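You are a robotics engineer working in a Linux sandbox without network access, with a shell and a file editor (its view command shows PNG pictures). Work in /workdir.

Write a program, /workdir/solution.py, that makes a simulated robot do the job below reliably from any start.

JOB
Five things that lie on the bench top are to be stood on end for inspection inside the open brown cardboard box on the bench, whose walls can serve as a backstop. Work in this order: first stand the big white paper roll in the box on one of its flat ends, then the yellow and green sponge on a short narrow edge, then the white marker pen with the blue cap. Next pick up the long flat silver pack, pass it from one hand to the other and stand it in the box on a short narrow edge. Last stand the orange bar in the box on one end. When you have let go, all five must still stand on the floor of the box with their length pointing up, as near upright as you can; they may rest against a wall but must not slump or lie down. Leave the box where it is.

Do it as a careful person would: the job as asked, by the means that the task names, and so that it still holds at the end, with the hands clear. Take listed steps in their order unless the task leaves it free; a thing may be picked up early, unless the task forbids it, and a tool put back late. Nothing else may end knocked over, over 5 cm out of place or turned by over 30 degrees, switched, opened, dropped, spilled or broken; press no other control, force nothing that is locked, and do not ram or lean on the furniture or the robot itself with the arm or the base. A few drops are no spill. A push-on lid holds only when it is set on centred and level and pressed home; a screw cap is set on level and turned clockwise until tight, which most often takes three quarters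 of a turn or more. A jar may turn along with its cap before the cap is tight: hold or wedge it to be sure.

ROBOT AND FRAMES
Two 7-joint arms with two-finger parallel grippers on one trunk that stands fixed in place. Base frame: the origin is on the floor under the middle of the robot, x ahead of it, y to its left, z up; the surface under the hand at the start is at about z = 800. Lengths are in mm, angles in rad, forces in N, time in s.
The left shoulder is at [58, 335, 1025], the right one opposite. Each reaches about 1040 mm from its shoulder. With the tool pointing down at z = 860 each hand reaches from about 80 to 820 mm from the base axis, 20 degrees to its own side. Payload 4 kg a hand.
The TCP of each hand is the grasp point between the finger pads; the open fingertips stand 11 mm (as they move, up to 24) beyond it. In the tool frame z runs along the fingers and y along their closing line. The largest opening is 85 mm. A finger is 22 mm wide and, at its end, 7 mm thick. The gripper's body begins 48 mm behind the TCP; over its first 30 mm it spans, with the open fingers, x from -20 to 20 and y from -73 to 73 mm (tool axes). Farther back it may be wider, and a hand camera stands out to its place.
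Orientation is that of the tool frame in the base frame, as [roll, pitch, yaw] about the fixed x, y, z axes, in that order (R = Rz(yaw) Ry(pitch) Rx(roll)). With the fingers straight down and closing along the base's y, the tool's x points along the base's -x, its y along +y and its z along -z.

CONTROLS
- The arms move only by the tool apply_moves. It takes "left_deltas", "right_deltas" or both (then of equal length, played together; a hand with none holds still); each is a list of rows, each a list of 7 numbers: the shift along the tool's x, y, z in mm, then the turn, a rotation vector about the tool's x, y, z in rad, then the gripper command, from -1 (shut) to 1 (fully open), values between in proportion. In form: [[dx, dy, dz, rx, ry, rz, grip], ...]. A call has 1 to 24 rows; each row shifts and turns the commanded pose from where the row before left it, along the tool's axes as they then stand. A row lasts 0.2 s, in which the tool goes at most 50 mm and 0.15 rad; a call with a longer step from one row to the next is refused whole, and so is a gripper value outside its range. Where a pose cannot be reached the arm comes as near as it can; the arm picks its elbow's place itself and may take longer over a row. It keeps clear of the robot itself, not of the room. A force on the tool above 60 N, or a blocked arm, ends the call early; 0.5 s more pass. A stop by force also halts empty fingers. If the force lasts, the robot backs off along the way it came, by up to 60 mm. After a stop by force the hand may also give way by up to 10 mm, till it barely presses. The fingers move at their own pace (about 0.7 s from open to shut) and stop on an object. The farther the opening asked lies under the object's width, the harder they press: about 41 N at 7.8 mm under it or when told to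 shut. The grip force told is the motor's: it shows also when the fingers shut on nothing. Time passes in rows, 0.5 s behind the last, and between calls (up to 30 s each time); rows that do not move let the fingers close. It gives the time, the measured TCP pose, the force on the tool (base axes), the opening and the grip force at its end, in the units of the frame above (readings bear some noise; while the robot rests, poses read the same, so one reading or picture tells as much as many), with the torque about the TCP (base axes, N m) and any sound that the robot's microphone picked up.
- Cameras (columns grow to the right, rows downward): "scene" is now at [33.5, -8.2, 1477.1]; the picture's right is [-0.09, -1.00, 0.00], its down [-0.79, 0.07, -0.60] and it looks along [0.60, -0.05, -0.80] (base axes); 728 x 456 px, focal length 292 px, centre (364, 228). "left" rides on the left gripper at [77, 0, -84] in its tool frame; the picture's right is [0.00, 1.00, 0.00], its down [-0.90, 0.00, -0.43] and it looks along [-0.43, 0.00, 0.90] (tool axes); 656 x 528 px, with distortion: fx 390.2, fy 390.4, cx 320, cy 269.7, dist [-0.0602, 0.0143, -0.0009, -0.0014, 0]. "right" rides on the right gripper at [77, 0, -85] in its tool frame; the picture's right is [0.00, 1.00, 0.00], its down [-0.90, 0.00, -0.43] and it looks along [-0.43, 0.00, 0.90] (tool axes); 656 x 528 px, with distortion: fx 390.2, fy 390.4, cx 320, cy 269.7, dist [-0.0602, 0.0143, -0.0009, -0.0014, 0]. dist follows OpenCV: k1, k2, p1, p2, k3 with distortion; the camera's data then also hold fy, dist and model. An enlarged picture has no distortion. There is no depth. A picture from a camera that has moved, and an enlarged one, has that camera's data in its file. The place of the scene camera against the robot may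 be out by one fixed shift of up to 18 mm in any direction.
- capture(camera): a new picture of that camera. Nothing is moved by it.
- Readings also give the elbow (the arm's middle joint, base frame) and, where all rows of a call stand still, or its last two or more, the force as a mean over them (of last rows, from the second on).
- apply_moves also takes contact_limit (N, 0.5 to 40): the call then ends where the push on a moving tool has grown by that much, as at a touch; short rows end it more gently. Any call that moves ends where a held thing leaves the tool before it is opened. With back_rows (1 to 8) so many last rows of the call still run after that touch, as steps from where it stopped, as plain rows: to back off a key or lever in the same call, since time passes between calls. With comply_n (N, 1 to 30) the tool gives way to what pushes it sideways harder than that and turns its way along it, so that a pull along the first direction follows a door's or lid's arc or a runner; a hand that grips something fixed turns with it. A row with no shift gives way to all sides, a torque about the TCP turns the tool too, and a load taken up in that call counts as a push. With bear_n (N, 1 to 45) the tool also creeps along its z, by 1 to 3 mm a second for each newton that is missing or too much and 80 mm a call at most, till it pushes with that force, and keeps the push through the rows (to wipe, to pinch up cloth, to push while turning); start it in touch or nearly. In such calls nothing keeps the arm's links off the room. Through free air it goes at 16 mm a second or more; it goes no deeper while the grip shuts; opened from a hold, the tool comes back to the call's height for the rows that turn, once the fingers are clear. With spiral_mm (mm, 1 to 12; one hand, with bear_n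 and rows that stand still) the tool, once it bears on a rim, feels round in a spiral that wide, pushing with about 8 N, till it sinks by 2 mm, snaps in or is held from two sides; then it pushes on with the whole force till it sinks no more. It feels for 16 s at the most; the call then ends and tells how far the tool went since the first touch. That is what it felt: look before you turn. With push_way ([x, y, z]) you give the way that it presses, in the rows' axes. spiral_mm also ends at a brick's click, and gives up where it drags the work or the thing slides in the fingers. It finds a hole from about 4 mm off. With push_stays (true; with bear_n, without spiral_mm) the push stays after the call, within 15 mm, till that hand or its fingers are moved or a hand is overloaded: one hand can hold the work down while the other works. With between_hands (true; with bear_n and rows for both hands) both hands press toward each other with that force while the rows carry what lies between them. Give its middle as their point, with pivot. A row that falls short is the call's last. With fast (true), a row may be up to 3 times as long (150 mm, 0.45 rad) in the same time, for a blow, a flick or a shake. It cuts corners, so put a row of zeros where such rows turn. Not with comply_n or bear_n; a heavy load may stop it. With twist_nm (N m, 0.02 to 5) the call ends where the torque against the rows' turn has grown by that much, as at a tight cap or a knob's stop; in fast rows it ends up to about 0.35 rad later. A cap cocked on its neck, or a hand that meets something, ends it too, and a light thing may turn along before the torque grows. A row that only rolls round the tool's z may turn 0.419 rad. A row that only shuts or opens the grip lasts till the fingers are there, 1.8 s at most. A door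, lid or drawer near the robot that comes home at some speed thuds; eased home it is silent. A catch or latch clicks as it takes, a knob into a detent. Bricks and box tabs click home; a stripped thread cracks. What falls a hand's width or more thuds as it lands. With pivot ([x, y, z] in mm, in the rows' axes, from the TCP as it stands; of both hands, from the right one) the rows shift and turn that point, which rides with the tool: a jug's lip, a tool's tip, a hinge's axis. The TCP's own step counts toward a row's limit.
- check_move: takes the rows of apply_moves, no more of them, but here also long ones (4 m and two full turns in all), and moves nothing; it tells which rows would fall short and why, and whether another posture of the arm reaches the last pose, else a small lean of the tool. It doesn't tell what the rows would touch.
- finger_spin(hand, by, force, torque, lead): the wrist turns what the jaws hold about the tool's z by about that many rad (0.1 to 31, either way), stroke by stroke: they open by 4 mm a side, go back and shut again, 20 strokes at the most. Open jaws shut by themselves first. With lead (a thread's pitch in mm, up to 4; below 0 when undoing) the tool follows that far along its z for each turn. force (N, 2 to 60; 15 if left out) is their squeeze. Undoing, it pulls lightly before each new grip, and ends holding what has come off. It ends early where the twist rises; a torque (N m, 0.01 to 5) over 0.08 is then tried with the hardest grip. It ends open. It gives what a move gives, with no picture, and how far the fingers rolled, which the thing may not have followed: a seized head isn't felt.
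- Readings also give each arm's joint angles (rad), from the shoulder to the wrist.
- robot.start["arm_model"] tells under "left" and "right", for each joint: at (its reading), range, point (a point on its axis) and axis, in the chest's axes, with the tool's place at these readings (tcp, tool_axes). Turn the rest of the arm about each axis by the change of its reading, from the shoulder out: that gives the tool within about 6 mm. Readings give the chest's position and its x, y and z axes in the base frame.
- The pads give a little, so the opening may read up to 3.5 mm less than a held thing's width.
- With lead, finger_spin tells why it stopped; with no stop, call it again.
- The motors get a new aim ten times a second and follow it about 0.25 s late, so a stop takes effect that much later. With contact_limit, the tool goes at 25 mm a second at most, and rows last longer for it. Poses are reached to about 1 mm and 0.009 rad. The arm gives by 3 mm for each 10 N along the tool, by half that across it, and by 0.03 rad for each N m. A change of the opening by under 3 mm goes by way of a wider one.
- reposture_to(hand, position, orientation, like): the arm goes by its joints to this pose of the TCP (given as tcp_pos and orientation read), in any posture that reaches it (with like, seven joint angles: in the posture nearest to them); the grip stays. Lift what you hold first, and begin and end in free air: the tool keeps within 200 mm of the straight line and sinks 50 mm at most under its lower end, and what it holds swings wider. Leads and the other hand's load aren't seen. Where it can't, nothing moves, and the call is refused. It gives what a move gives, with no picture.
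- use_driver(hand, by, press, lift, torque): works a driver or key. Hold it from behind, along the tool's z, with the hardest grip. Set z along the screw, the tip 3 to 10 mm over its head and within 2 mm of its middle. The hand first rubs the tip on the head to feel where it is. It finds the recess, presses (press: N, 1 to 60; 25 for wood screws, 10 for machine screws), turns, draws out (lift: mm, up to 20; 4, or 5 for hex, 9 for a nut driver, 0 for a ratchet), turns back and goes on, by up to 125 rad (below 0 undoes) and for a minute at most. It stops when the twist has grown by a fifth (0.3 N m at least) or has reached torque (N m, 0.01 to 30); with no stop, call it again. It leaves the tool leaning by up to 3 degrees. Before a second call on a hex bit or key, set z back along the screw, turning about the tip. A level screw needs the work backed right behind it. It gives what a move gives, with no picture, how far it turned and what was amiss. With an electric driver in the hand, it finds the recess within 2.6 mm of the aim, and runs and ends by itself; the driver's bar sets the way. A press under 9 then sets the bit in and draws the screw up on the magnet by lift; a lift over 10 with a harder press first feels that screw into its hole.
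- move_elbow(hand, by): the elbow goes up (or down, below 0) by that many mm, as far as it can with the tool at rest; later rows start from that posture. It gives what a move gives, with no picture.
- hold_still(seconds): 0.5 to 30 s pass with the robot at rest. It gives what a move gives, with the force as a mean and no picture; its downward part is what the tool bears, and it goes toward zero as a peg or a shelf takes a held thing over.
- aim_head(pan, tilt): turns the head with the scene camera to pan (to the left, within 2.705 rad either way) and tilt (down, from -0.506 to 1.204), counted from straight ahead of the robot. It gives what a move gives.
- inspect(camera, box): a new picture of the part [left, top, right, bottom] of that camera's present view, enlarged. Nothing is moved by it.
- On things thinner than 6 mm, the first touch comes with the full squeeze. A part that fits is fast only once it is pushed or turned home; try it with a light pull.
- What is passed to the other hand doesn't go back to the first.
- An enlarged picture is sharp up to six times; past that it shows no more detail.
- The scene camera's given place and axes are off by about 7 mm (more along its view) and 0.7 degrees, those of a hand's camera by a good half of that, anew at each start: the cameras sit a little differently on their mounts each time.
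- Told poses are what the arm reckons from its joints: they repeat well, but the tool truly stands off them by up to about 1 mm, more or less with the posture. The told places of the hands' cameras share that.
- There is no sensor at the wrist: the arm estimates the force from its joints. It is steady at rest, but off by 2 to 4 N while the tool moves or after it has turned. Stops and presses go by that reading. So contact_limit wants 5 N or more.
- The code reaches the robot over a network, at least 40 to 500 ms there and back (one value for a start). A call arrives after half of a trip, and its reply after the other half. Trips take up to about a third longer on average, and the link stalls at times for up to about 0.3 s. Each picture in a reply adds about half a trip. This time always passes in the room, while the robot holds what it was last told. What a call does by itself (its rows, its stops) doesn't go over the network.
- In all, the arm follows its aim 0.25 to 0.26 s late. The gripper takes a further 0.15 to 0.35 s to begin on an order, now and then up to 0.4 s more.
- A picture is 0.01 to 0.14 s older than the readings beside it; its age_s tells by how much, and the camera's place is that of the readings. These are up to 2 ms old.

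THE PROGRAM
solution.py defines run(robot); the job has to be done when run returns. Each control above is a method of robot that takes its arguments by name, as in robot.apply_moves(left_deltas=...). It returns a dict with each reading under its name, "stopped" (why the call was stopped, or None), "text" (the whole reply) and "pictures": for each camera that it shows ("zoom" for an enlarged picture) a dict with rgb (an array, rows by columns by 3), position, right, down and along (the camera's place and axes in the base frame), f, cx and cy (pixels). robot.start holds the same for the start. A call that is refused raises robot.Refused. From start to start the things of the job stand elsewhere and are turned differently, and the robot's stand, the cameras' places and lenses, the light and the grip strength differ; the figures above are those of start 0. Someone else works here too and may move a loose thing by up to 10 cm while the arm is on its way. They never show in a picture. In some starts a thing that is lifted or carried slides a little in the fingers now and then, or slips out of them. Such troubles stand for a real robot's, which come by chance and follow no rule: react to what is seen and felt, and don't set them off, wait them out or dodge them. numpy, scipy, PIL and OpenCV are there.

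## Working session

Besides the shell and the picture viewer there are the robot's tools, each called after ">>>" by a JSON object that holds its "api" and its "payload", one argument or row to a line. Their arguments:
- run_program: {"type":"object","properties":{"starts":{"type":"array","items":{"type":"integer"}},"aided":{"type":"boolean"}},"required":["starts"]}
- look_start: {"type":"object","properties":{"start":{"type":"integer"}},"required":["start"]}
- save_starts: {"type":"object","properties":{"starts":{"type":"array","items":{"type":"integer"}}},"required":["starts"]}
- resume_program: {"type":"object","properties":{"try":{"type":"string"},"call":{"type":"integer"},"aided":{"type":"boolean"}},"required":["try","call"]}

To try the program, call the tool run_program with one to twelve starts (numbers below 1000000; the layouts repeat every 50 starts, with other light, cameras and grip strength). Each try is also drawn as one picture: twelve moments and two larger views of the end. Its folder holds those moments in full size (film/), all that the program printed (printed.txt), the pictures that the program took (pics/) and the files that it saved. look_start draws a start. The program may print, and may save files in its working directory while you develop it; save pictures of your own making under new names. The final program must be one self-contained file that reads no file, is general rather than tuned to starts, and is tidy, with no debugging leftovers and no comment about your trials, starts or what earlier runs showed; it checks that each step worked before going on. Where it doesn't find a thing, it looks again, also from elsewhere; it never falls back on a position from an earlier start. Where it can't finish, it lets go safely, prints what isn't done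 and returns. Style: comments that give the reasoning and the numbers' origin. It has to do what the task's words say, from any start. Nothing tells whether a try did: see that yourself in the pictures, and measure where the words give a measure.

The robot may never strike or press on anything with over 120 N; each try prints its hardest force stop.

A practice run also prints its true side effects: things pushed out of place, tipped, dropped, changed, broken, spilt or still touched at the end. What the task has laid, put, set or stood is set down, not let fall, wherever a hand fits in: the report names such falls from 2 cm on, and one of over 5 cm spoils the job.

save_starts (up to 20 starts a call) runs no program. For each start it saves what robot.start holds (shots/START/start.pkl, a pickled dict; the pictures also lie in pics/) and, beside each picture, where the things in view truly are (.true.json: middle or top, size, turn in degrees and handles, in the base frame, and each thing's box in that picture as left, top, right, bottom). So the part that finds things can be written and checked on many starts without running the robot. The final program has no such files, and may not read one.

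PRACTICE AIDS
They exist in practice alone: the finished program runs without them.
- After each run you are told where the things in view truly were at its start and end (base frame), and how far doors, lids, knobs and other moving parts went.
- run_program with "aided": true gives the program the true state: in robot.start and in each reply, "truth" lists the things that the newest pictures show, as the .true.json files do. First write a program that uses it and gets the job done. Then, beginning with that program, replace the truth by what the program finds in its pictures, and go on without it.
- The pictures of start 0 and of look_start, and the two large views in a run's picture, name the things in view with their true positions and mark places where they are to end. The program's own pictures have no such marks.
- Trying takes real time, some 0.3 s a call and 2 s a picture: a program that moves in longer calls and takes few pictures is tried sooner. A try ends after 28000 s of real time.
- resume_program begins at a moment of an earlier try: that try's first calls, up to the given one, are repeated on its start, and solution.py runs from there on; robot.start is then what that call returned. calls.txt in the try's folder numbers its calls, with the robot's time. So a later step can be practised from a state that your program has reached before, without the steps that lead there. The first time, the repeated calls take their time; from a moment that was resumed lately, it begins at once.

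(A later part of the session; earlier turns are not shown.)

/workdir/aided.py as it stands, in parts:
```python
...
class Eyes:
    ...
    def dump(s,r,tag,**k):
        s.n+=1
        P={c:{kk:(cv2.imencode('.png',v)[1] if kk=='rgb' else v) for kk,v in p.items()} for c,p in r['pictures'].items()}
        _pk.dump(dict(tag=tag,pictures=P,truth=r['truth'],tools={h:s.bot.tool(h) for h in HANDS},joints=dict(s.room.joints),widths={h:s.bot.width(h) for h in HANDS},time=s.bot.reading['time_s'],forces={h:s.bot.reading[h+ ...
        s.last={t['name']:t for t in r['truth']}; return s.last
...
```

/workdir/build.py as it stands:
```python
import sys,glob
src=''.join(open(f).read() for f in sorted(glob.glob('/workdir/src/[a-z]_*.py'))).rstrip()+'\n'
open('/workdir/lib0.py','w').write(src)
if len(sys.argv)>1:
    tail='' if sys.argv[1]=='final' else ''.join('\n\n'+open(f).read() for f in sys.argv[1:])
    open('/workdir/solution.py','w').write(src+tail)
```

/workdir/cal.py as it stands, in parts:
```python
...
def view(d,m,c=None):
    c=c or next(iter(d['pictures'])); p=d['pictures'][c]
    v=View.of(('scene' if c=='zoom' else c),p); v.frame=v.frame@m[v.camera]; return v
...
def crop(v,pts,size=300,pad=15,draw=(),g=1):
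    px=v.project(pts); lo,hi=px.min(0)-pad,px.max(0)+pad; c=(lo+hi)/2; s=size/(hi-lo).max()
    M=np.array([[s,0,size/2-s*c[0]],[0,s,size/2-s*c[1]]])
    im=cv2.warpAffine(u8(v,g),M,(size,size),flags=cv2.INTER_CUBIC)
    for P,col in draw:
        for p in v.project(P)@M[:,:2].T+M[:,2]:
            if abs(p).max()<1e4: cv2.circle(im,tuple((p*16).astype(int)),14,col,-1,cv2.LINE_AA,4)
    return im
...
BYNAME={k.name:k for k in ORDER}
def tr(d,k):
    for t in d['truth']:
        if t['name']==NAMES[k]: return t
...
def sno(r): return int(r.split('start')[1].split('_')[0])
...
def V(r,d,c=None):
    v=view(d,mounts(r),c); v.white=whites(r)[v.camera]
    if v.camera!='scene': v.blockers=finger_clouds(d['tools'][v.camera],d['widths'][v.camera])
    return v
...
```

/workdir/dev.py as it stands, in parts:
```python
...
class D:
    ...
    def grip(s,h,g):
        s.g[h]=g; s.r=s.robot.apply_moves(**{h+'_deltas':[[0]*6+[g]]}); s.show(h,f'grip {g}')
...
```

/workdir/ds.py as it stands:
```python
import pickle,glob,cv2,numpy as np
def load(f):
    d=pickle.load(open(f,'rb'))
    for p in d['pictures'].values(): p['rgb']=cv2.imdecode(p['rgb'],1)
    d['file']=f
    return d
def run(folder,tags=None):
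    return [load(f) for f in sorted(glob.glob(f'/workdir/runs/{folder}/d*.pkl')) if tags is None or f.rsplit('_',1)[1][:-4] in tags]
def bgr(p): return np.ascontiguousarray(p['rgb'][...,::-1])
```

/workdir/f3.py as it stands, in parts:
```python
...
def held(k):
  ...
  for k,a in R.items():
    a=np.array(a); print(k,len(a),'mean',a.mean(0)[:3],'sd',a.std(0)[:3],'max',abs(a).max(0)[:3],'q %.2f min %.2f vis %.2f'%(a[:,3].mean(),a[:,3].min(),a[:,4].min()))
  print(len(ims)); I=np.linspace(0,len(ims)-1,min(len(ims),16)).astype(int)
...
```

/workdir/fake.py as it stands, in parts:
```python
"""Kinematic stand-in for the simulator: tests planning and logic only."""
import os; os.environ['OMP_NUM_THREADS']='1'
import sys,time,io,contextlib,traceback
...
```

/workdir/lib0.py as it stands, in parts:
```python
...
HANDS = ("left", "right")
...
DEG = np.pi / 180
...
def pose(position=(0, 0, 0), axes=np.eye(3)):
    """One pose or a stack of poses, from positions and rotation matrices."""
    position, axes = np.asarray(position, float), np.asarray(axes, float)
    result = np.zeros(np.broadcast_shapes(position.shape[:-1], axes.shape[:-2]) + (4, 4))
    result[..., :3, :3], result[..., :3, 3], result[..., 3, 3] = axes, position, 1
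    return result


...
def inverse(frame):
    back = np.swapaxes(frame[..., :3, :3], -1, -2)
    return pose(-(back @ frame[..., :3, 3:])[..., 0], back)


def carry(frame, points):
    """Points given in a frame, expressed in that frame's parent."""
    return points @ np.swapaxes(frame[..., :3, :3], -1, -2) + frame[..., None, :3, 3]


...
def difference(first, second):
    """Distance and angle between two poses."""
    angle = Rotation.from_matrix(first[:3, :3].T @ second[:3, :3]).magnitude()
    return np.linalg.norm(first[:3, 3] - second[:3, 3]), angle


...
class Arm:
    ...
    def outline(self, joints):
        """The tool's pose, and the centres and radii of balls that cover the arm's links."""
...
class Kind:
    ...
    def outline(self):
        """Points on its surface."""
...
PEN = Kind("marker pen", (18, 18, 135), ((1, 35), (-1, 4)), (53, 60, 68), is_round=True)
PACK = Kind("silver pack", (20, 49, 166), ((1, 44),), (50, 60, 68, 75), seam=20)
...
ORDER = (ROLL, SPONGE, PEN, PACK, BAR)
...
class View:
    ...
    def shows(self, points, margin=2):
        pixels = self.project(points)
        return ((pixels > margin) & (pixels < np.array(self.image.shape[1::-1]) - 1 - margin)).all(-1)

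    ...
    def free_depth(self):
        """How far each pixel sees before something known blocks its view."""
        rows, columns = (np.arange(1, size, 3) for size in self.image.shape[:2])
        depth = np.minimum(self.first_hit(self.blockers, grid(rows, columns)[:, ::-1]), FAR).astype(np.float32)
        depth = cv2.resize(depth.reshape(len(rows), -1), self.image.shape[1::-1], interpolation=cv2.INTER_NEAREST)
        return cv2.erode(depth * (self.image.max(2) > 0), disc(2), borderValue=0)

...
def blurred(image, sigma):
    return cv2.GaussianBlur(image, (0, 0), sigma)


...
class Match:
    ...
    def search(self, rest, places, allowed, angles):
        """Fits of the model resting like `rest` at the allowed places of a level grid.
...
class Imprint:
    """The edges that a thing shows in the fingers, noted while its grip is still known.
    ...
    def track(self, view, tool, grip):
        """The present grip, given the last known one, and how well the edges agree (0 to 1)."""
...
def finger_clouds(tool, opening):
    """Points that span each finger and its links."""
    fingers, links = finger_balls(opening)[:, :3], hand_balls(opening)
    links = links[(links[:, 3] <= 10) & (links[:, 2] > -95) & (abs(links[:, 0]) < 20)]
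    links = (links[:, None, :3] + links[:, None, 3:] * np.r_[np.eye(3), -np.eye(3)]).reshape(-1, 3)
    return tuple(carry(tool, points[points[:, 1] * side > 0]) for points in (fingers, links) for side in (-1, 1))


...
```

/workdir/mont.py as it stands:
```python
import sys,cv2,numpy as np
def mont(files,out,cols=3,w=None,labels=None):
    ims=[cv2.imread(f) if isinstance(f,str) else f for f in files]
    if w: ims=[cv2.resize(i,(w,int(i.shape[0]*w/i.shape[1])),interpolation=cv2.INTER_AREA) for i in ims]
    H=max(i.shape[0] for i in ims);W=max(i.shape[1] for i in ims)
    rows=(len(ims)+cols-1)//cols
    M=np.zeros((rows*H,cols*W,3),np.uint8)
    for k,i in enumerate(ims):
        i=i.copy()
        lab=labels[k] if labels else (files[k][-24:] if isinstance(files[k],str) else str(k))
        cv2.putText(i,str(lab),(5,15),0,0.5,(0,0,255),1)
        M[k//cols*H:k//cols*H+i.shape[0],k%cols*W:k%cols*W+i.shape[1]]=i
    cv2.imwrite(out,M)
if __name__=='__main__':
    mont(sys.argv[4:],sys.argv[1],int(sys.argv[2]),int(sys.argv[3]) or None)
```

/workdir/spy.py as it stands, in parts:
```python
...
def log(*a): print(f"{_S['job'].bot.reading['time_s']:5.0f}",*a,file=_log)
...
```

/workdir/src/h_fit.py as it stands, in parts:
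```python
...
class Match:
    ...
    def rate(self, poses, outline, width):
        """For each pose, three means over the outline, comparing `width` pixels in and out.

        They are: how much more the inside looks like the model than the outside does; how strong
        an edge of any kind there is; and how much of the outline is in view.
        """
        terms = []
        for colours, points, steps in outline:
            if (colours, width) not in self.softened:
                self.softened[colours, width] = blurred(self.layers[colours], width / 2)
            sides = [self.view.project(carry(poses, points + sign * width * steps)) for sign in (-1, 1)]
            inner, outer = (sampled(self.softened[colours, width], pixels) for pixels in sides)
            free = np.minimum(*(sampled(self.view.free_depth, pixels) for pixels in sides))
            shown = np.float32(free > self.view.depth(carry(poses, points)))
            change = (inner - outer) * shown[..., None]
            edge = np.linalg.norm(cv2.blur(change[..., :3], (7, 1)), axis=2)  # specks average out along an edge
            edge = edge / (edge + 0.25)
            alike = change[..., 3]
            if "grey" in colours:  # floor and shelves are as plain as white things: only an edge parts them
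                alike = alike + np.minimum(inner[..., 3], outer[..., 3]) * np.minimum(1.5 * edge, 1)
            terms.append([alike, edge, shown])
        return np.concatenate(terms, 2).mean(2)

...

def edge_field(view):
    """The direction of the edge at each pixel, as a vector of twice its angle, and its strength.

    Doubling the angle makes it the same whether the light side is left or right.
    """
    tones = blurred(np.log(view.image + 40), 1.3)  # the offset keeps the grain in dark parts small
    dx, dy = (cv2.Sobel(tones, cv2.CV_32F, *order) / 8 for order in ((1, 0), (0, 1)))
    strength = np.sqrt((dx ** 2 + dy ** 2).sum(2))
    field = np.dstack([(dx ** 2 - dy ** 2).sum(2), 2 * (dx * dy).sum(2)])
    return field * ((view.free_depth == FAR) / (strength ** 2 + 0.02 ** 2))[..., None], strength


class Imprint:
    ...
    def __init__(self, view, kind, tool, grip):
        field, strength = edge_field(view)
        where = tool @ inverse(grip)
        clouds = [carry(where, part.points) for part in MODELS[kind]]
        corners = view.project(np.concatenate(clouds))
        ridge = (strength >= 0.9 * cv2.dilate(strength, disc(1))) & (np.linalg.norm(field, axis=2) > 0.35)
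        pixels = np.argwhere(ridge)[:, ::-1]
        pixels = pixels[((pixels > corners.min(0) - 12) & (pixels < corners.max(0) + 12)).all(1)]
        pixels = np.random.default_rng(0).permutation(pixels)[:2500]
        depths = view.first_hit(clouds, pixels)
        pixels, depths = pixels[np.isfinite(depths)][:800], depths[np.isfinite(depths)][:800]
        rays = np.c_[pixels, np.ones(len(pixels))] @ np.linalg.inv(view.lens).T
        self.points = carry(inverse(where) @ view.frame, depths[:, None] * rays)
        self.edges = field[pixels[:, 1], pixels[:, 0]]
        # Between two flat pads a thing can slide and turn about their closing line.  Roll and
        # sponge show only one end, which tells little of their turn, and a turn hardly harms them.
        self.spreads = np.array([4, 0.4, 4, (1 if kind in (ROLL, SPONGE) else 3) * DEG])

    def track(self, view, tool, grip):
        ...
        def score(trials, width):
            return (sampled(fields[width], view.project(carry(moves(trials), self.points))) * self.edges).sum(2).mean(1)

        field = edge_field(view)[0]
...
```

```bash
cd /workdir && cat > L.py <<'EOF'
# compact summary of logs
import sys,re,glob
for f in [g for a in sys.argv[1:] for g in sorted(glob.glob(f'/workdir/runs/{a}*/log.txt'),key=lambda s:int(re.findall(r'start(\d+)',s)[0]))]:
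    L=open(f).read().splitlines()
    if len(L)<5: continue
    o=f.split('/')[-2][4:]; last={}; ag={}; end={}
    for l in L:
        m=re.search(r'track #\d+ \w* ?(roll|sponge|pen|pack|bar) agree ([\d.]+) slid \[(.*?)\] (\S+) .*?(?:true off \[(.*?)\] tilt (\S+) exp (\S+))?$',l)
        if m: k=m[1]; ag[k]=min(ag.get(k,1),float(m[2])); last[k]=m
        m=re.search(r'fit #\d+ \w+ \w* ?(roll|sponge|pen|pack|bar) .*tilt (\S+) exp',l)
        if m: end[m[1]]=m[2]
    for k,m in last.items():
        e=''
        if m[5]:
            off=[round(float(x)) for x in m[5].split()]
            e=f' {off[0]},{off[2]}'+('' if m[6]=='None' else f' {abs(90-float(m[6])) if k in("roll","pen") else float(m[6]):.0f}/{90-float(m[7]):.1f}>{end.get(k)}')
        o+=f' |{k[:3]} a{ag[k]:.2f}{e}'
    print(o,'T',[float(l.split()[2]) for l in L if 'touch' in l and abs(float(l.split()[2]))>3],*[l[5:] for l in L if 'SETB' in l])
EOF
python3 L.py 020; cat > D.py <<'EOF'
from cal import *
import mont,glob
def pic(r,n): return ds.load(glob.glob(f'/workdir/runs/{r}/d{n:03d}_*.pkl')[0])
def VV(d):
    c=next(iter(d['pictures'])); v=view(d,d['mounts'],c); v.white=d['whites'][v.camera]
    if v.camera!='scene': v.blockers=sum((finger_clouds(d['tools'][h],d['widths'][h]) for h in HANDS),())
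    return v
if __name__=='__main__':
    r=sys.argv[1]; ims=[]; im=None
    for n in map(int,sys.argv[2:]):
        d=pic(r,n); v=VV(d); k,h,g=d['hold']; k=BYNAME[k]; t=d['tools'][h]
        if im is None: im=Imprint(v,k,t,g); q=1
        else: g,q=im.track(v,t,g)
        w=t@inverse(g); P=carry(w,k.outline()); P=P[v.shows(P)]
        ims+=[crop(v,P,380,g=1.5),crop(v,P,380,draw=[(carry(w,im.points),(0,255,0))],g=1.5)]
    mont.mont(ims[::2]+ims[1::2],'v/a.png',len(ims)//2,None,['']*len(ims))
EOF
python3 D.py 020_start8 52 53 54 59
```

```text
start2 |rol a0.70 0,0 2/0.5>90 |spo a0.36 -4,1 |pen a0.49 1,0 0/0.5>90 |pac a0.62 2,-1 176/3.8>174 |bar a0.67 1,-3 4/4.1>6 T []
start8 |rol a0.41 0,0 0/0.2>90 |spo a0.40 1,0 |pen a0.20 -2,-7 4/0.1>90 |pac a0.46 1,2 4/3.9>5 |bar a0.60 -1,-2 4/3.6>5 T [6.1]  SETBACK its spot in the carton is out of reach  SETBACK its spot in the carton is out of reach
start9 |rol a0.59 -2,-1 1/0.2>90 |spo a0.45 1,-1 |pen a0.41 0,0 0/0.2>90 |pac a0.25 -1,0 4/4.2>8 |bar a0.56 -1,0 175/5.4>173 T [3.4]
start11 |rol a0.61 1,0 0/0.6>90 |spo a0.43 3,0 |pen a0.41 2,-1 1/1.0>90 |pac a0.58 0,0 4/4.1>7 |bar a0.76 1,-1 176/4.0>175 T []
start18 |rol a0.49 0,1 0/0.3>90 |spo a0.40 1,-4 |pen a0.30 -1,-1 0/0.1>90 |pac a0.54 0,2 3/3.7>5 |bar a0.64 -2,-1 4/3.8>5 T []
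start20 |rol a0.51 0,0 0/0.2>90 |spo a0.35 1,0 |pen a0.40 1,-2 0/0.2>90 |pac a0.53 0,1 4/4.1>5 |bar a0.73 1,0 4/4.0>6 T []
```

View /workdir/v/a.png

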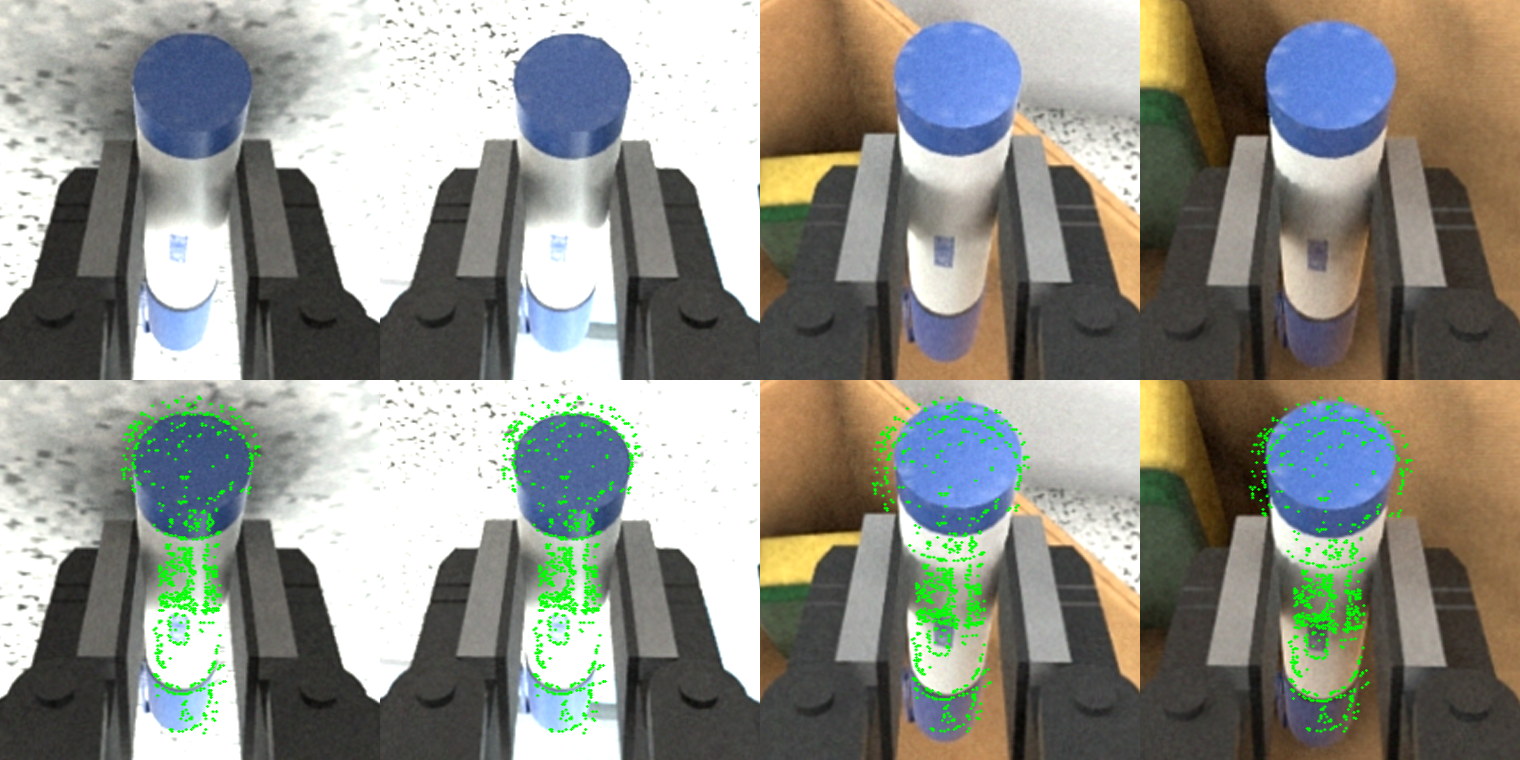

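```bash
cd /workdir && python3 - <<'EOF'
def sub(f,a,b):
    s=open(f).read(); assert s.count(a)==1,(f,a,s.count(a)); open(f,'w').write(s.replace(a,b))
h='src/h_fit.py'
sub(h,'''    tones = blurred(np.log(view.image + 40), 1.3)  # the offset keeps the grain in dark parts small
''','''    tones = blurred(np.log(view.image + 40), 1.3)  # the offset keeps the grain in dark parts small
    tones = tones + TW * (tones - tones.mean(2, keepdims=True))  # gloss and shade come and go; colours stay
''')
sub(h,'(strength ** 2 + 0.02 ** 2)','(strength ** 2 + NC ** 2)')
sub(h,'(np.linalg.norm(field, axis=2) > 0.35)','(np.linalg.norm(field, axis=2) > TH)')
sub(h,'def edge_field(view):','TW,NC,TH,PULL=0.0,0.02,0.35,1\ndef edge_field(view):')
sub(h,'''* self.edges).sum(2).mean(1)
''','''* self.edges).sum(2).mean(1) * PULL
''')
EOF
python3 build.py; cat > T.py <<'EOF'
# tracking benchmark over old (018/019) and new runs
import os; os.environ['OMP_NUM_THREADS']='1'
from f3 import *
from D import VV
import glob
cv2.setNumThreads(1)
def slim(v):
    v.free_depth; v.image=v.image.astype(np.float16); v.__dict__['free_depth']=v.free_depth.astype(np.float16); return v
def fat(v):
    u=replace(v,image=v.image.astype(np.float32)); u.__dict__['free_depth']=v.free_depth.astype(np.float32); return u
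def tilt_err(k,t,w):
    if t.get('tilt') is None or (k.is_round and abs(w[2,2])<.9): return np.nan
    want=abs(np.cos(t['tilt']*DEG)) if k.seam else abs(np.sin(t['tilt']*DEG))
    return (np.arcsin(min(1,abs(w[2,2])))-np.arcsin(want))/DEG
def seqs(k):
    f=f'/workdir/runs/seq_{k.name[-3:]}.pk'; S=pickle.load(open(f,'rb')) if os.path.exists(f) else {}
    if not S:
        key=None
        for r,d,tool,T,w,zone in held(k):
            sl=round(np.arccos(abs(d['grip'][2,2]))/DEG)
            if key is None or key[:3]!=(r,d['hand'],sl) or (zone=='level' and k is not PACK):
                key=(r,d['hand'],sl,d['file']); g=inverse(pose(T[0][:3,3],w[:3,:3]))@tool; g[1,3]=0
                if difference(T[0],w)[1]<1.2*DEG and not (k is PEN and sl<50): S[key]=[g]
            if key in S and len(S[key])<4: S[key].append((slim(V(r,d)),tool,tr(d,k)))
    for r in sorted(glob.glob('/workdir/runs/02*')):
        if any(key[0]==r for key in S): continue
        key=None
        for fn in sorted(glob.glob(r+'/d*grip.pkl')):
            d=ds.load(fn)
            if d['hold'][0]!=k.name or not tr(d,k): continue
            h=d['hold'][1]
            if d['tag']=='notegrip': key=(r,h,round(np.arccos(abs(d['hold'][2][2,2]))/DEG),fn); S[key]=[d['hold'][2]]
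            if key and len(S[key])<6: S[key].append((slim(VV(d)),d['tools'][h],tr(d,k)))
    pickle.dump(S,open(f,'wb')); return {a:b for a,b in S.items() if len(b)>2}
def run(k,s):
    g=s[0]; v,tool,t=s[1]; im=Imprint(fat(v),k,tool,g); off=lambda g,tool,t: carry(g@inverse(tool),np.array([t['centre']],float))[0]; o0=off(g,tool,t); out=[]
    for v,tool,t in s[2:]:
        g,q=im.track(fat(v),tool,g); e=off(g,tool,t)-o0; out.append([e[0],e[2],tilt_err(k,t,tool@inverse(g)),q])
    return out
for n in sys.argv[1].split(','):
    k=[k for k in ORDER if n in k.name][0]; S=seqs(k)
    for setting in sys.argv[2:]:
        old=dict(vars(lib0)); exec(setting,vars(lib0))
        a=np.array([[*e,sno(key[0]),key[2]] for key,s in S.items() for e in run(k,s)]); A=np.nan_to_num(abs(a[:,:3]))
        b=a[np.argsort(-(A*[1,.6,2]).max(1))[:3]]
        print(n,len(a),f'{setting:30s}','rms',np.sqrt(np.nanmean(a[:,:3]**2,0)).round(2).tolist(),'max',A.max(0),'q %.2f min %.2f'%(a[:,3].mean(),a[:,3].min()),'worst',b[:,4:].astype(int).tolist(),flush=True)
        vars(lib0).update(old)
EOF
(python3 T.py pen 'TW=0' 'TW=2' 'NC=.05' 'TW=2;NC=.05' 'TW=2;NC=.08' 'TW=3;NC=.1;TH=.25' > o0.txt 2>&1 & python3 T.py bar 'TW=0' 'NC=.05' 'TW=2;NC=.05' 'TW=2;NC=.08'  > o1.txt 2>&1; wait; cat o0.txt o1.txt)
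```

```text
pen 60 TW=0                           rms [0.99, 1.51, 0.81] max [2.3 3.4 3.5] q 0.50 min 0.20 worst [[8, 60], [8, 60], [8, 60]]
pen 60 TW=2                           rms [1.09, 1.26, 0.34] max [2.6 2.7 1. ] q 0.56 min 0.28 worst [[8, 60], [8, 60], [8, 60]]
pen 60 NC=.05                         rms [0.86, 1.5, 0.4] max [2.1 4.3 1.2] q 0.57 min 0.31 worst [[9, 60], [2, 60], [2, 53]]
pen 60 TW=2;NC=.05                    rms [0.85, 1.35, 0.33] max [2.2 3.3 0.9] q 0.68 min 0.46 worst [[2, 53], [0, 60], [5, 60]]
pen 60 TW=2;NC=.08                    rms [0.82, 1.41, 0.35] max [2.1 3.9 0.8] q 0.74 min 0.56 worst [[4, 60], [2, 53], [0, 60]]
pen 60 TW=3;NC=.1;TH=.25              rms [0.82, 1.44, 0.34] max [2.2 4.  0.9] q 0.77 min 0.61 worst [[4, 60], [2, 53], [7, 60]]
bar 48 TW=0                           rms [1.0, 1.1, 0.31] max [2.  2.3 1.1] q 0.73 min 0.56 worst [[5, 53], [8, 68], [8, 68]]
bar 48 NC=.05                         rms [0.96, 1.11, 0.31] max [1.8 2.4 1.1] q 0.71 min 0.57 worst [[5, 53], [8, 68], [8, 68]]
bar 48 TW=2;NC=.05                    rms [0.99, 1.04, 0.29] max [1.9 2.3 1. ] q 0.77 min 0.63 worst [[5, 53], [8, 68], [8, 68]]
bar 48 TW=2;NC=.08                    rms [0.97, 1.06, 0.31] max [1.8 2.5 1.1] q 0.76 min 0.61 worst [[5, 53], [8, 68], [8, 68]]
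```

```bash
cd /workdir; ls; wc -l src/*.py; cat build.py; cat src/a_head.py src/b_arm.py src/c_things.py
```

```text
D.py
L.py
T.py
__pycache__
aided.py
build.py
c1.py
cal.py
col.py
dev.py
ds.py
f1.py
f2.py
f3.py
f4.py
f5.py
f6.py
f7.py
f8.py
fake.py
g1.py
g2.py
g3.py
g4.py
gv.py
kin.py
lib0.py
mont.py
o0.txt
o1.txt
pics
runs
shots
solution.py
spy.py
src
src_v1
start0
t1.py
t2.py
t3.py
t4.py
t5.py
t6.py
tab.py
truth.py
two.py
v
  119 src/a_head.py
  165 src/b_arm.py
  137 src/c_things.py
  237 src/d_room.py
  264 src/e_plan.py
  120 src/f_bot.py
  215 src/g_views.py
  300 src/h_fit.py
  197 src/i_eyes.py
  253 src/m_job.py
 2007 total
import sys,glob
src=''.join(open(f).read() for f in sorted(glob.glob('/workdir/src/[a-z]_*.py'))).rstrip()+'\n'
open('/workdir/lib0.py','w').write(src)
if len(sys.argv)>1:
    tail='' if sys.argv[1]=='final' else ''.join('\n\n'+open(f).read() for f in sys.argv[1:])
    open('/workdir/solution.py','w').write(src+tail)
"""Stand five things on end in an open carton with a two-armed robot.

The plan in short:

* A thing that lies flat is gripped with the hand leaning along its length.  Turned upright,
  it then hangs from a hand that slants over the carton's near wall.  The slant is also what
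  lets the arm reach the far side of the carton.
* Roll, sponge and pen have flat ends and stand free.  Pack and bar end in thin crimped seams,
  so they are leant against a wall by a few degrees.
* The five places are chosen together, so that no later hand sweeps an earlier thing.
* A thing that the placing hand cannot grip as it lies is first laid down where it can.  The
  pack goes from hand to hand in the air.

Lengths are in mm and angles in rad.  Poses are 4 x 4 matrices in the base frame.
"""
import itertools
from collections import namedtuple
from contextlib import suppress
from dataclasses import dataclass, field, replace
from functools import cached_property

import cv2
import numpy as np
from scipy.optimize import least_squares
from scipy.spatial import ConvexHull
from scipy.spatial.distance import cdist
from scipy.spatial.transform import Rotation

HANDS = ("left", "right")
OTHER = {"left": "right", "right": "left"}
X, Y, Z = np.eye(3)
DEG = np.pi / 180

# The bench height is given with the job; the carton's sizes are measured.
BENCH_Z = 800.0
BOX_OUTER = np.array([180.0, 135.0])  # half length and half width
BOX_WALL = 4.0
BOX_INNER = BOX_OUTER - BOX_WALL
FLOOR_Z = BENCH_Z + BOX_WALL
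RIM_Z = BENCH_Z + 170.0
FLAP_DROP, FLAP_REACH = 132.0, 33.0  # the 135 mm flaps hang from the rim, 12 degrees outward


class Setback(Exception):
    """A step did not work.  The thing in question is looked for again and tried anew."""


class DeadEnd(Setback):
    """A setback after which the same plan would fail again."""


# ------------------------------------------------------------------------------------------
# Poses
# ------------------------------------------------------------------------------------------

def pose(position=(0, 0, 0), axes=np.eye(3)):
    """One pose or a stack of poses, from positions and rotation matrices."""
    position, axes = np.asarray(position, float), np.asarray(axes, float)
    result = np.zeros(np.broadcast_shapes(position.shape[:-1], axes.shape[:-2]) + (4, 4))
    result[..., :3, :3], result[..., :3, 3], result[..., 3, 3] = axes, position, 1
    return result


def turn(axis, angle):
    """Rotation matrices about a unit axis (Rodrigues' formula), one for each angle."""
    cross = np.cross(np.eye(3), axis)
    angle = np.asarray(angle, float)[..., None, None]
    return np.eye(3) + np.sin(angle) * cross + (1 - np.cos(angle)) * (cross @ cross)


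def inverse(frame):
    back = np.swapaxes(frame[..., :3, :3], -1, -2)
    return pose(-(back @ frame[..., :3, 3:])[..., 0], back)


def carry(frame, points):
    """Points given in a frame, expressed in that frame's parent."""
    return points @ np.swapaxes(frame[..., :3, :3], -1, -2) + frame[..., None, :3, 3]


def shifted(frame, offset):
    """The pose moved by an offset along the base axes."""
    return pose(frame[..., :3, 3] + offset, frame[..., :3, :3])


def backed(tool, distance):
    """The tool's pose drawn back along its fingers."""
    return shifted(tool, -distance * tool[..., :3, 2])


def difference(first, second):
    """Distance and angle between two poses."""
    angle = Rotation.from_matrix(first[:3, :3].T @ second[:3, :3]).magnitude()
    return np.linalg.norm(first[:3, 3] - second[:3, 3]), angle


def between(first, second, step, angle_step):
    """Evenly spaced poses on the straight way from the first pose (left out) to the second."""
    distance, angle = difference(first, second)
    count = int(max(distance / step, angle / angle_step)) + 1
    share = np.arange(1, count + 1)[:, None] / count
    swing = Rotation.from_matrix(first[:3, :3].T @ second[:3, :3]).as_rotvec()
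    return pose(first[:3, 3] + share * (second[:3, 3] - first[:3, 3]),
                first[:3, :3] @ Rotation.from_rotvec(share * swing).as_matrix())


def unit(vectors):
    return vectors / np.maximum(np.linalg.norm(vectors, axis=-1, keepdims=True), 1e-9)


def wrapped(angle):
    return (angle + np.pi) % (2 * np.pi) - np.pi


def grid(*ranges):
    """All combinations of the values in the ranges, one to a row."""
    return np.stack(np.meshgrid(*ranges, indexing="ij"), -1).reshape(-1, len(ranges)).astype(float)


# ------------------------------------------------------------------------------------------
# The arms: kinematics and outline
# ------------------------------------------------------------------------------------------

FULL_OPENING = 85.0
JOINT_MARGIN = 0.12  # nearer to a joint's end the robot swings its elbow to get away from it
MAX_STRETCH = 729.0  # shoulder to wrist; the straight arm measures 735 and cannot be steered


def fingertip_reach(opening):
    """How far the fingertips stand beyond the TCP.

    The fingers swing on 57 mm links; the other numbers fit the given 11 mm (open) and 24 mm.
    """
    return np.sqrt(57.15 ** 2 - (opening / 2 - 5.8) ** 2) - 32.8


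def finger_balls(opening):
    """Points (x, y, z, radius 0) on the edges of both fingers, in the tool frame."""
    points = [(x, side * (opening / 2 + y), fingertip_reach(opening) - back, 0)
              for back, thickness in ((0, 7), (13, 10), (26, 13), (38, 13))
              for x, y, side in itertools.product((-11, 11), (0, thickness), (-1, 1))]
    return np.array(points, float)


def hand_balls(opening):
    """Balls (x, y, z, radius) that cover the hand behind its fingers, measured from pictures."""
    half, tip = opening / 2, fingertip_reach(opening)
    crank = (55 + opening / 9, -67 - opening * 0.3)
    balls = []
    for side, share in itertools.product((-1, 1), (0, 1 / 3, 2 / 3, 1)):
        y, z = (1 - share) * np.array([half + 22, tip - 48]) + share * np.array(crank)
        balls += [(x, side * y, z, 10) for x in (-5, 5)]  # outer links
        y, z = (1 - share) * np.array([half + 7, tip - 42]) + share * np.array([13, -77])
        balls += [(x, side * y, z, 8) for x in (-13, 13)]  # inner links
    balls += [(0, y, z, 17) for y, z in ((0, -64), (-24, -86), (24, -86))]  # palm
    balls += [(0, 0, z, 40) for z in range(-135, -250, -16)]  # flange and wrist tube
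    balls += [(x, y, -112, 10) for x, y in 29 * turn(Z, np.arange(8) * 45 * DEG)[:, :2, 0]]
    balls += [(-45, y, z, 10) for y in (-16, 0, 16) for z in (-91, -102, -113)]  # block below
    balls += [(79, 0, -99, 22), (52, 0, -118, 10)]  # camera and its stalk
    balls += [(x, y, -152, 17) for x in (45, 62) for y in (-34, -11, 11, 34)]  # white housing
    return np.array(balls, float)


# A rough cover of the open hand, for keeping the arms apart and away from the robot's body.
ROUGH_HAND = np.array([(0, -38, -10, 30), (0, 38, -10, 30), (0, -42, -65, 38), (0, 42, -65, 38),
                       (-10, 0, -115, 52), (75, 0, -102, 28), (40, 0, -152, 58), (0, 0, -205, 45)], float)


class Arm:
    """One arm, built from the model that the robot reports."""

    def __init__(self, start, hand):
        model = start["arm_model"][hand]
        chest = pose(start["chest position"], np.transpose(start["chest axes"]))
        points = carry(chest, np.array(model["point"]))
        axes = unit(np.array(model["axis"]) @ chest[:3, :3].T)
        tool = chest @ pose(model["tcp"], np.transpose(model["tool_axes"]))
        for i, reading in enumerate(model["at"]):  # turn every joint back to zero
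            back = turn(axes[i], -reading)
            undo = pose(points[i] - back @ points[i], back)
            points[i + 1:], axes[i + 1:] = carry(undo, points[i + 1:]), axes[i + 1:] @ back.T
            tool = undo @ tool
        self.points, self.axes, self.tool_at_zero = points, axes, tool
        self.low, self.high = np.transpose(model["range"]) + [[JOINT_MARGIN], [-JOINT_MARGIN]]
        self.signs = np.sign(axes.sum(1))  # at zero each axis is along or against y or z
        self.shoulder = np.array([*points[0, :2], points[1, 2]])
        self.upper, self.fore, self.last = np.diff([*points[[1, 3, 5], 2], tool[2, 3]])

    def chain(self, joints):
        """The tool's pose, and a point on and the direction of each joint's axis."""
        joints = np.asarray(joints, float)
        link = pose(np.zeros(joints.shape[:-1] + (3,)))
        points, axes = [], []
        for i, (point, axis) in enumerate(zip(self.points, self.axes)):
            points.append(link[..., :3, :3] @ point + link[..., :3, 3])
            axes.append(link[..., :3, :3] @ axis)
            swing = turn(axis, joints[..., i])
            link = link @ pose(point - swing @ point, swing)
        return link @ self.tool_at_zero, np.stack(points, -2), np.stack(axes, -2)

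    def tool(self, joints):
        return self.chain(joints)[0]

    def outline(self, joints):
        """The tool's pose, and the centres and radii of balls that cover the arm's links."""
        tool, points, _ = self.chain(joints)
        shoulder, elbow, wrist = (points[..., i:i + 1, :] for i in (1, 3, 5))
        upper = shoulder + np.linspace(0, 1, 7)[:, None] * (elbow - shoulder)
        fore = elbow + np.linspace(0, 1, 7)[1:, None] * (wrist - elbow)
        neck = carry(tool, np.array([[0, 0, -275.0]]))
        radii = np.array([70, 65, 55, 55, 55, 65, 70, 65, 55, 50, 50, 55, 56, 50], float)
        return tool, np.concatenate([upper, fore, neck], -2), radii

    def stretch(self, tool):
        """Distance from the shoulder to the wrist for poses of the tool."""
        return np.linalg.norm(tool[..., :3, 3] - self.last * tool[..., :3, 2] - self.shoulder, axis=-1)

    def postures(self, tools, swivels):
        """Joint angles for poses of the tool, and which of them are within range.

        There are two postures (wrist bent either way) for each swivel of the elbow from its
        highest place.  The closed form leaves out the links' 6 mm offsets; `settle` adds them.
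        """
        reach = (tools[:, :3, 3] - self.last * tools[:, :3, 2] - self.shoulder)[:, None]
        stretch = np.linalg.norm(reach, axis=-1, keepdims=True)
        along = reach / stretch
        side = unit(np.cross(Z, along))
        swivels = np.asarray(swivels, float)[:, None]
        outward = np.cos(swivels) * np.cross(along, side) + np.sin(swivels) * side
        rise = np.arccos(np.clip((self.upper ** 2 + stretch ** 2 - self.fore ** 2)
                                 / (2 * self.upper * stretch), -1, 1))
        bend = np.arccos(np.clip((stretch[..., 0] ** 2 - self.upper ** 2 - self.fore ** 2)
                                 / (2 * self.upper * self.fore), -1, 1))
        upper_z = np.cos(rise) * along + np.sin(rise) * outward
        hinge = np.cross(outward, along)
        upper = np.stack([np.cross(hinge, upper_z), hinge, upper_z], -1)
        wrist = (np.swapaxes(upper @ turn(Y, bend), -1, -2)
                 @ tools[:, None, :3, :3] @ self.tool_at_zero[:3, :3].T)
        first, second = self._ball_joint(upper)
        prefer_first = abs(first[..., ::2]).sum(-1) <= abs(second[..., ::2]).sum(-1)
        shoulder = np.where(prefer_first[..., None], first, second)
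        bend = np.broadcast_to(bend[..., None], shoulder.shape[:-1] + (1,))
        joints = self.signs * np.concatenate(
            [np.concatenate([shoulder, bend, angles], -1) for angles in self._ball_joint(wrist)], 1)
        return joints, self.in_range(joints) & (stretch[..., 0] < MAX_STRETCH)

    @staticmethod
    def _ball_joint(rotation):
        """The two sets of z-y-z angles that give a rotation."""
        angles = np.stack([np.arctan2(rotation[..., 1, 2], rotation[..., 0, 2]),
                           np.arccos(np.clip(rotation[..., 2, 2], -1, 1)),
                           np.arctan2(rotation[..., 2, 1], -rotation[..., 2, 0])], -1)
        return angles, wrapped(angles * [1, -1, 1] + [np.pi, 0, np.pi])

    def in_range(self, joints):
        return ((joints >= self.low) & (joints <= self.high)).all(-1)

    def settle(self, joints, goal, rounds=4):
        """Reach a nearby pose with the least change of the joints, as the robot's rows do."""
        for _ in range(rounds):
            tool, points, axes = self.chain(joints)
            # Turns count as arcs of 300 mm radius, so that both kinds of error weigh alike.
            jacobian = np.concatenate([np.cross(axes, tool[..., None, :3, 3] - points), 300 * axes], -1)
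            twist = np.cross(tool[..., :3, :3], goal[..., :3, :3], axis=-2).sum(-1) / 2
            error = np.concatenate([goal[..., :3, 3] - tool[..., :3, 3], 300 * twist], -1)
            weights = np.linalg.solve(np.swapaxes(jacobian, -1, -2) @ jacobian + 25 * np.eye(6),
                                      error[..., None])
            joints = joints + np.clip((jacobian @ weights)[..., 0], -0.3, 0.3)
        return joints

    def follow(self, joints, goals):
        """The postures along straight moves through the goals, and whether they can be held."""
        path, fine = [joints], self.in_range(joints)
        previous = self.tool(np.reshape(joints, (-1, 7))[0])
        for goal in goals:
            for step in between(previous, goal, 20, 0.1):
                joints = self.settle(joints, step, rounds=2)
                miss = np.linalg.norm(self.tool(joints)[..., :3, 3] - step[:3, 3], axis=-1)
                fine = fine & self.in_range(joints) & (miss < 1.5)
                path.append(joints)
            previous = goal
        return np.stack(path, -2), fine


# ------------------------------------------------------------------------------------------
# The things and the ways to grip them
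# ------------------------------------------------------------------------------------------

@dataclass(frozen=True)
class Kind:
    """A thing of the job.  Its own frame has x through its thickness, y across, z lengthwise."""
    name: str
    size: tuple
    ends: tuple  # (1 or -1: which end of z is to be the top, height of the grip over the middle)
    slants: tuple  # of the hand from the vertical as it stands the thing up, in degrees
    is_round: bool = False
    give: float = 0.0  # by how much the fingers squeeze a soft thing to hold it
    seam: float = 0.0  # length over which a wrapper runs out into its thin crimped end

    @property
    def half(self):
        return np.array(self.size) / 2

    @property
    def held_width(self):
        return self.size[1] - self.give

    def footprint(self):
        """Centres and the radius of discs that cover it as it stands, seen from above."""
        x, y, _ = self.half
        if self.is_round:
            return np.zeros((1, 3)), y
        return np.outer([-2 / 3, 0, 2 / 3], Y * y), np.hypot(x, y / 3)

    def outline(self):
        """Points on its surface."""
        x, y, z = self.half
        if self.is_round:
            ring = y * turn(Z, np.arange(8) * 45 * DEG)[:, :2, 0]
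        else:
            ring = grid([-x, x], [-y, 0, y])
        points = [(*point, height) for height in np.linspace(self.seam - z, z - self.seam, 6) for point in ring]
        return np.array(points + [(0, side, end) for side in (-y, 0, y) for end in (-z, z) if self.seam])


# Gripping high up keeps the hand near the carton's rim.  The pen (cap at -z) stands on either
# end, but is always held by its barrel, because the clip on the cap would cock it.
ROLL = Kind("paper roll", (66, 66, 80), ((1, 20),), (20, 30, 42, 50, 58), is_round=True)
SPONGE = Kind("sponge", (32, 64, 92), ((1, 23),), (20, 30, 42, 50, 58), give=19)
PEN = Kind("marker pen", (18, 18, 135), ((1, 35), (-1, 4)), (53, 60, 68), is_round=True)
PACK = Kind("silver pack", (20, 49, 166), ((1, 44),), (50, 60, 68, 75), seam=20)
BAR = Kind("orange bar", (28, 30, 125), ((1, 23),), (46, 53, 60, 68), seam=22)
ORDER = (ROLL, SPONGE, PEN, PACK, BAR)

PAD_MIDDLE = 12.0  # the part of the pad that bears lies this far behind the fingertip
TIP_GAP = 3.0  # between the fingertips and the surface that the gripped thing lies against
HALF_TURN = pose(axes=turn(X, np.pi))
LYING = np.c_[Z, -Y, X]  # the axes of a thing that lies flat, with its length along x


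def upright(top):
    """The thing's own frame within a frame whose z points to the end that is to be the top."""
    return np.eye(4) if top > 0 else HALF_TURN


def symmetries(kind, where):
    """The poses that stand for the same placement of a thing.

    A round thing is taken with x as far up as can be, or from all sides if it stands.
    """
    if not kind.is_round:
        angles = [0, np.pi]
    elif abs(where[2, 2]) > 0.9:
        angles = np.arange(12) * 30 * DEG
    else:
        angles = [np.arctan2(where[2, 1], where[2, 0])]
    poses = where @ pose(axes=turn(Z, angles))
    return poses if len(kind.ends) == 2 else np.concatenate([poses, poses @ HALF_TURN])


def side_grip(kind, slant, top, height):
    """A grip, that is the tool's pose in the thing's frame.

    The fingers close across y.  They come from the side of +x, at `slant` degrees from the
    length, with the camera toward the top.  They stop short of the far face, and of a thing
    that is to lean they take only the nearer part, which keeps them off the wall.
    """
    thickness = kind.size[0]
    sin, cos = np.sin(slant * DEG), np.cos(slant * DEG)
    depth = min(thickness - TIP_GAP, 19 if kind.seam else np.inf)  # of the fingertips' corner
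    middle = max(0, thickness / 2 - depth + PAD_MIDDLE * sin + 11 * abs(cos))
    pad = pose([middle, 0, height], np.c_[[-cos, 0, sin], Y, [-sin, 0, -cos]])
    return upright(top) @ backed(pad, fingertip_reach(kind.held_width) - PAD_MIDDLE)


def side_grips(kind, slants):
    return [side_grip(kind, slant, *end) for slant in slants for end in kind.ends]


def top_of(grip):
    """The end that a grip makes the top, which is where the camera is."""
    return np.sign(grip[2, 0])


def free_opening(kind):
    """An opening that leaves room for a few mm of error on each side of a thing."""
    return min(FULL_OPENING, kind.size[1] + 26)


def release_opening(kind):
    return min(FULL_OPENING, kind.size[1] + 14)


# A hand's shape for collision checks: balls in the tool frame, and for each the distance by
# which it may come nearer than the rest to the bench and the carton.
Shape = namedtuple("Shape", "centres radii slack")
FINGER_SLACK, HELD_SLACK = 8, 12


def hand_shape(openings, kind=None, grip=None):
    """The hand at the given openings, with the thing that it holds, if any.

    Fingertips are meant to work close to a surface, and a held thing is meant to touch it.
    """
    parts = [(hand_balls(opening), 0) for opening in openings]
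    parts += [(finger_balls(opening), FINGER_SLACK) for opening in openings]
    if kind:
        points = carry(inverse(grip), kind.outline())
        parts.append((np.c_[points, np.zeros(len(points))], HELD_SLACK))
    balls = np.unique(np.concatenate([np.c_[part, np.full(len(part), slack)] for part, slack in parts]), axis=0)
    return Shape(balls[:, :3], balls[:, 3], balls[:, 4])


def carrying_shape(kind, grip):
    return hand_shape([kind.held_width], kind, grip)


def placing_shape(kind, grip):
    return hand_shape([kind.held_width, release_opening(kind)], kind, grip)
```

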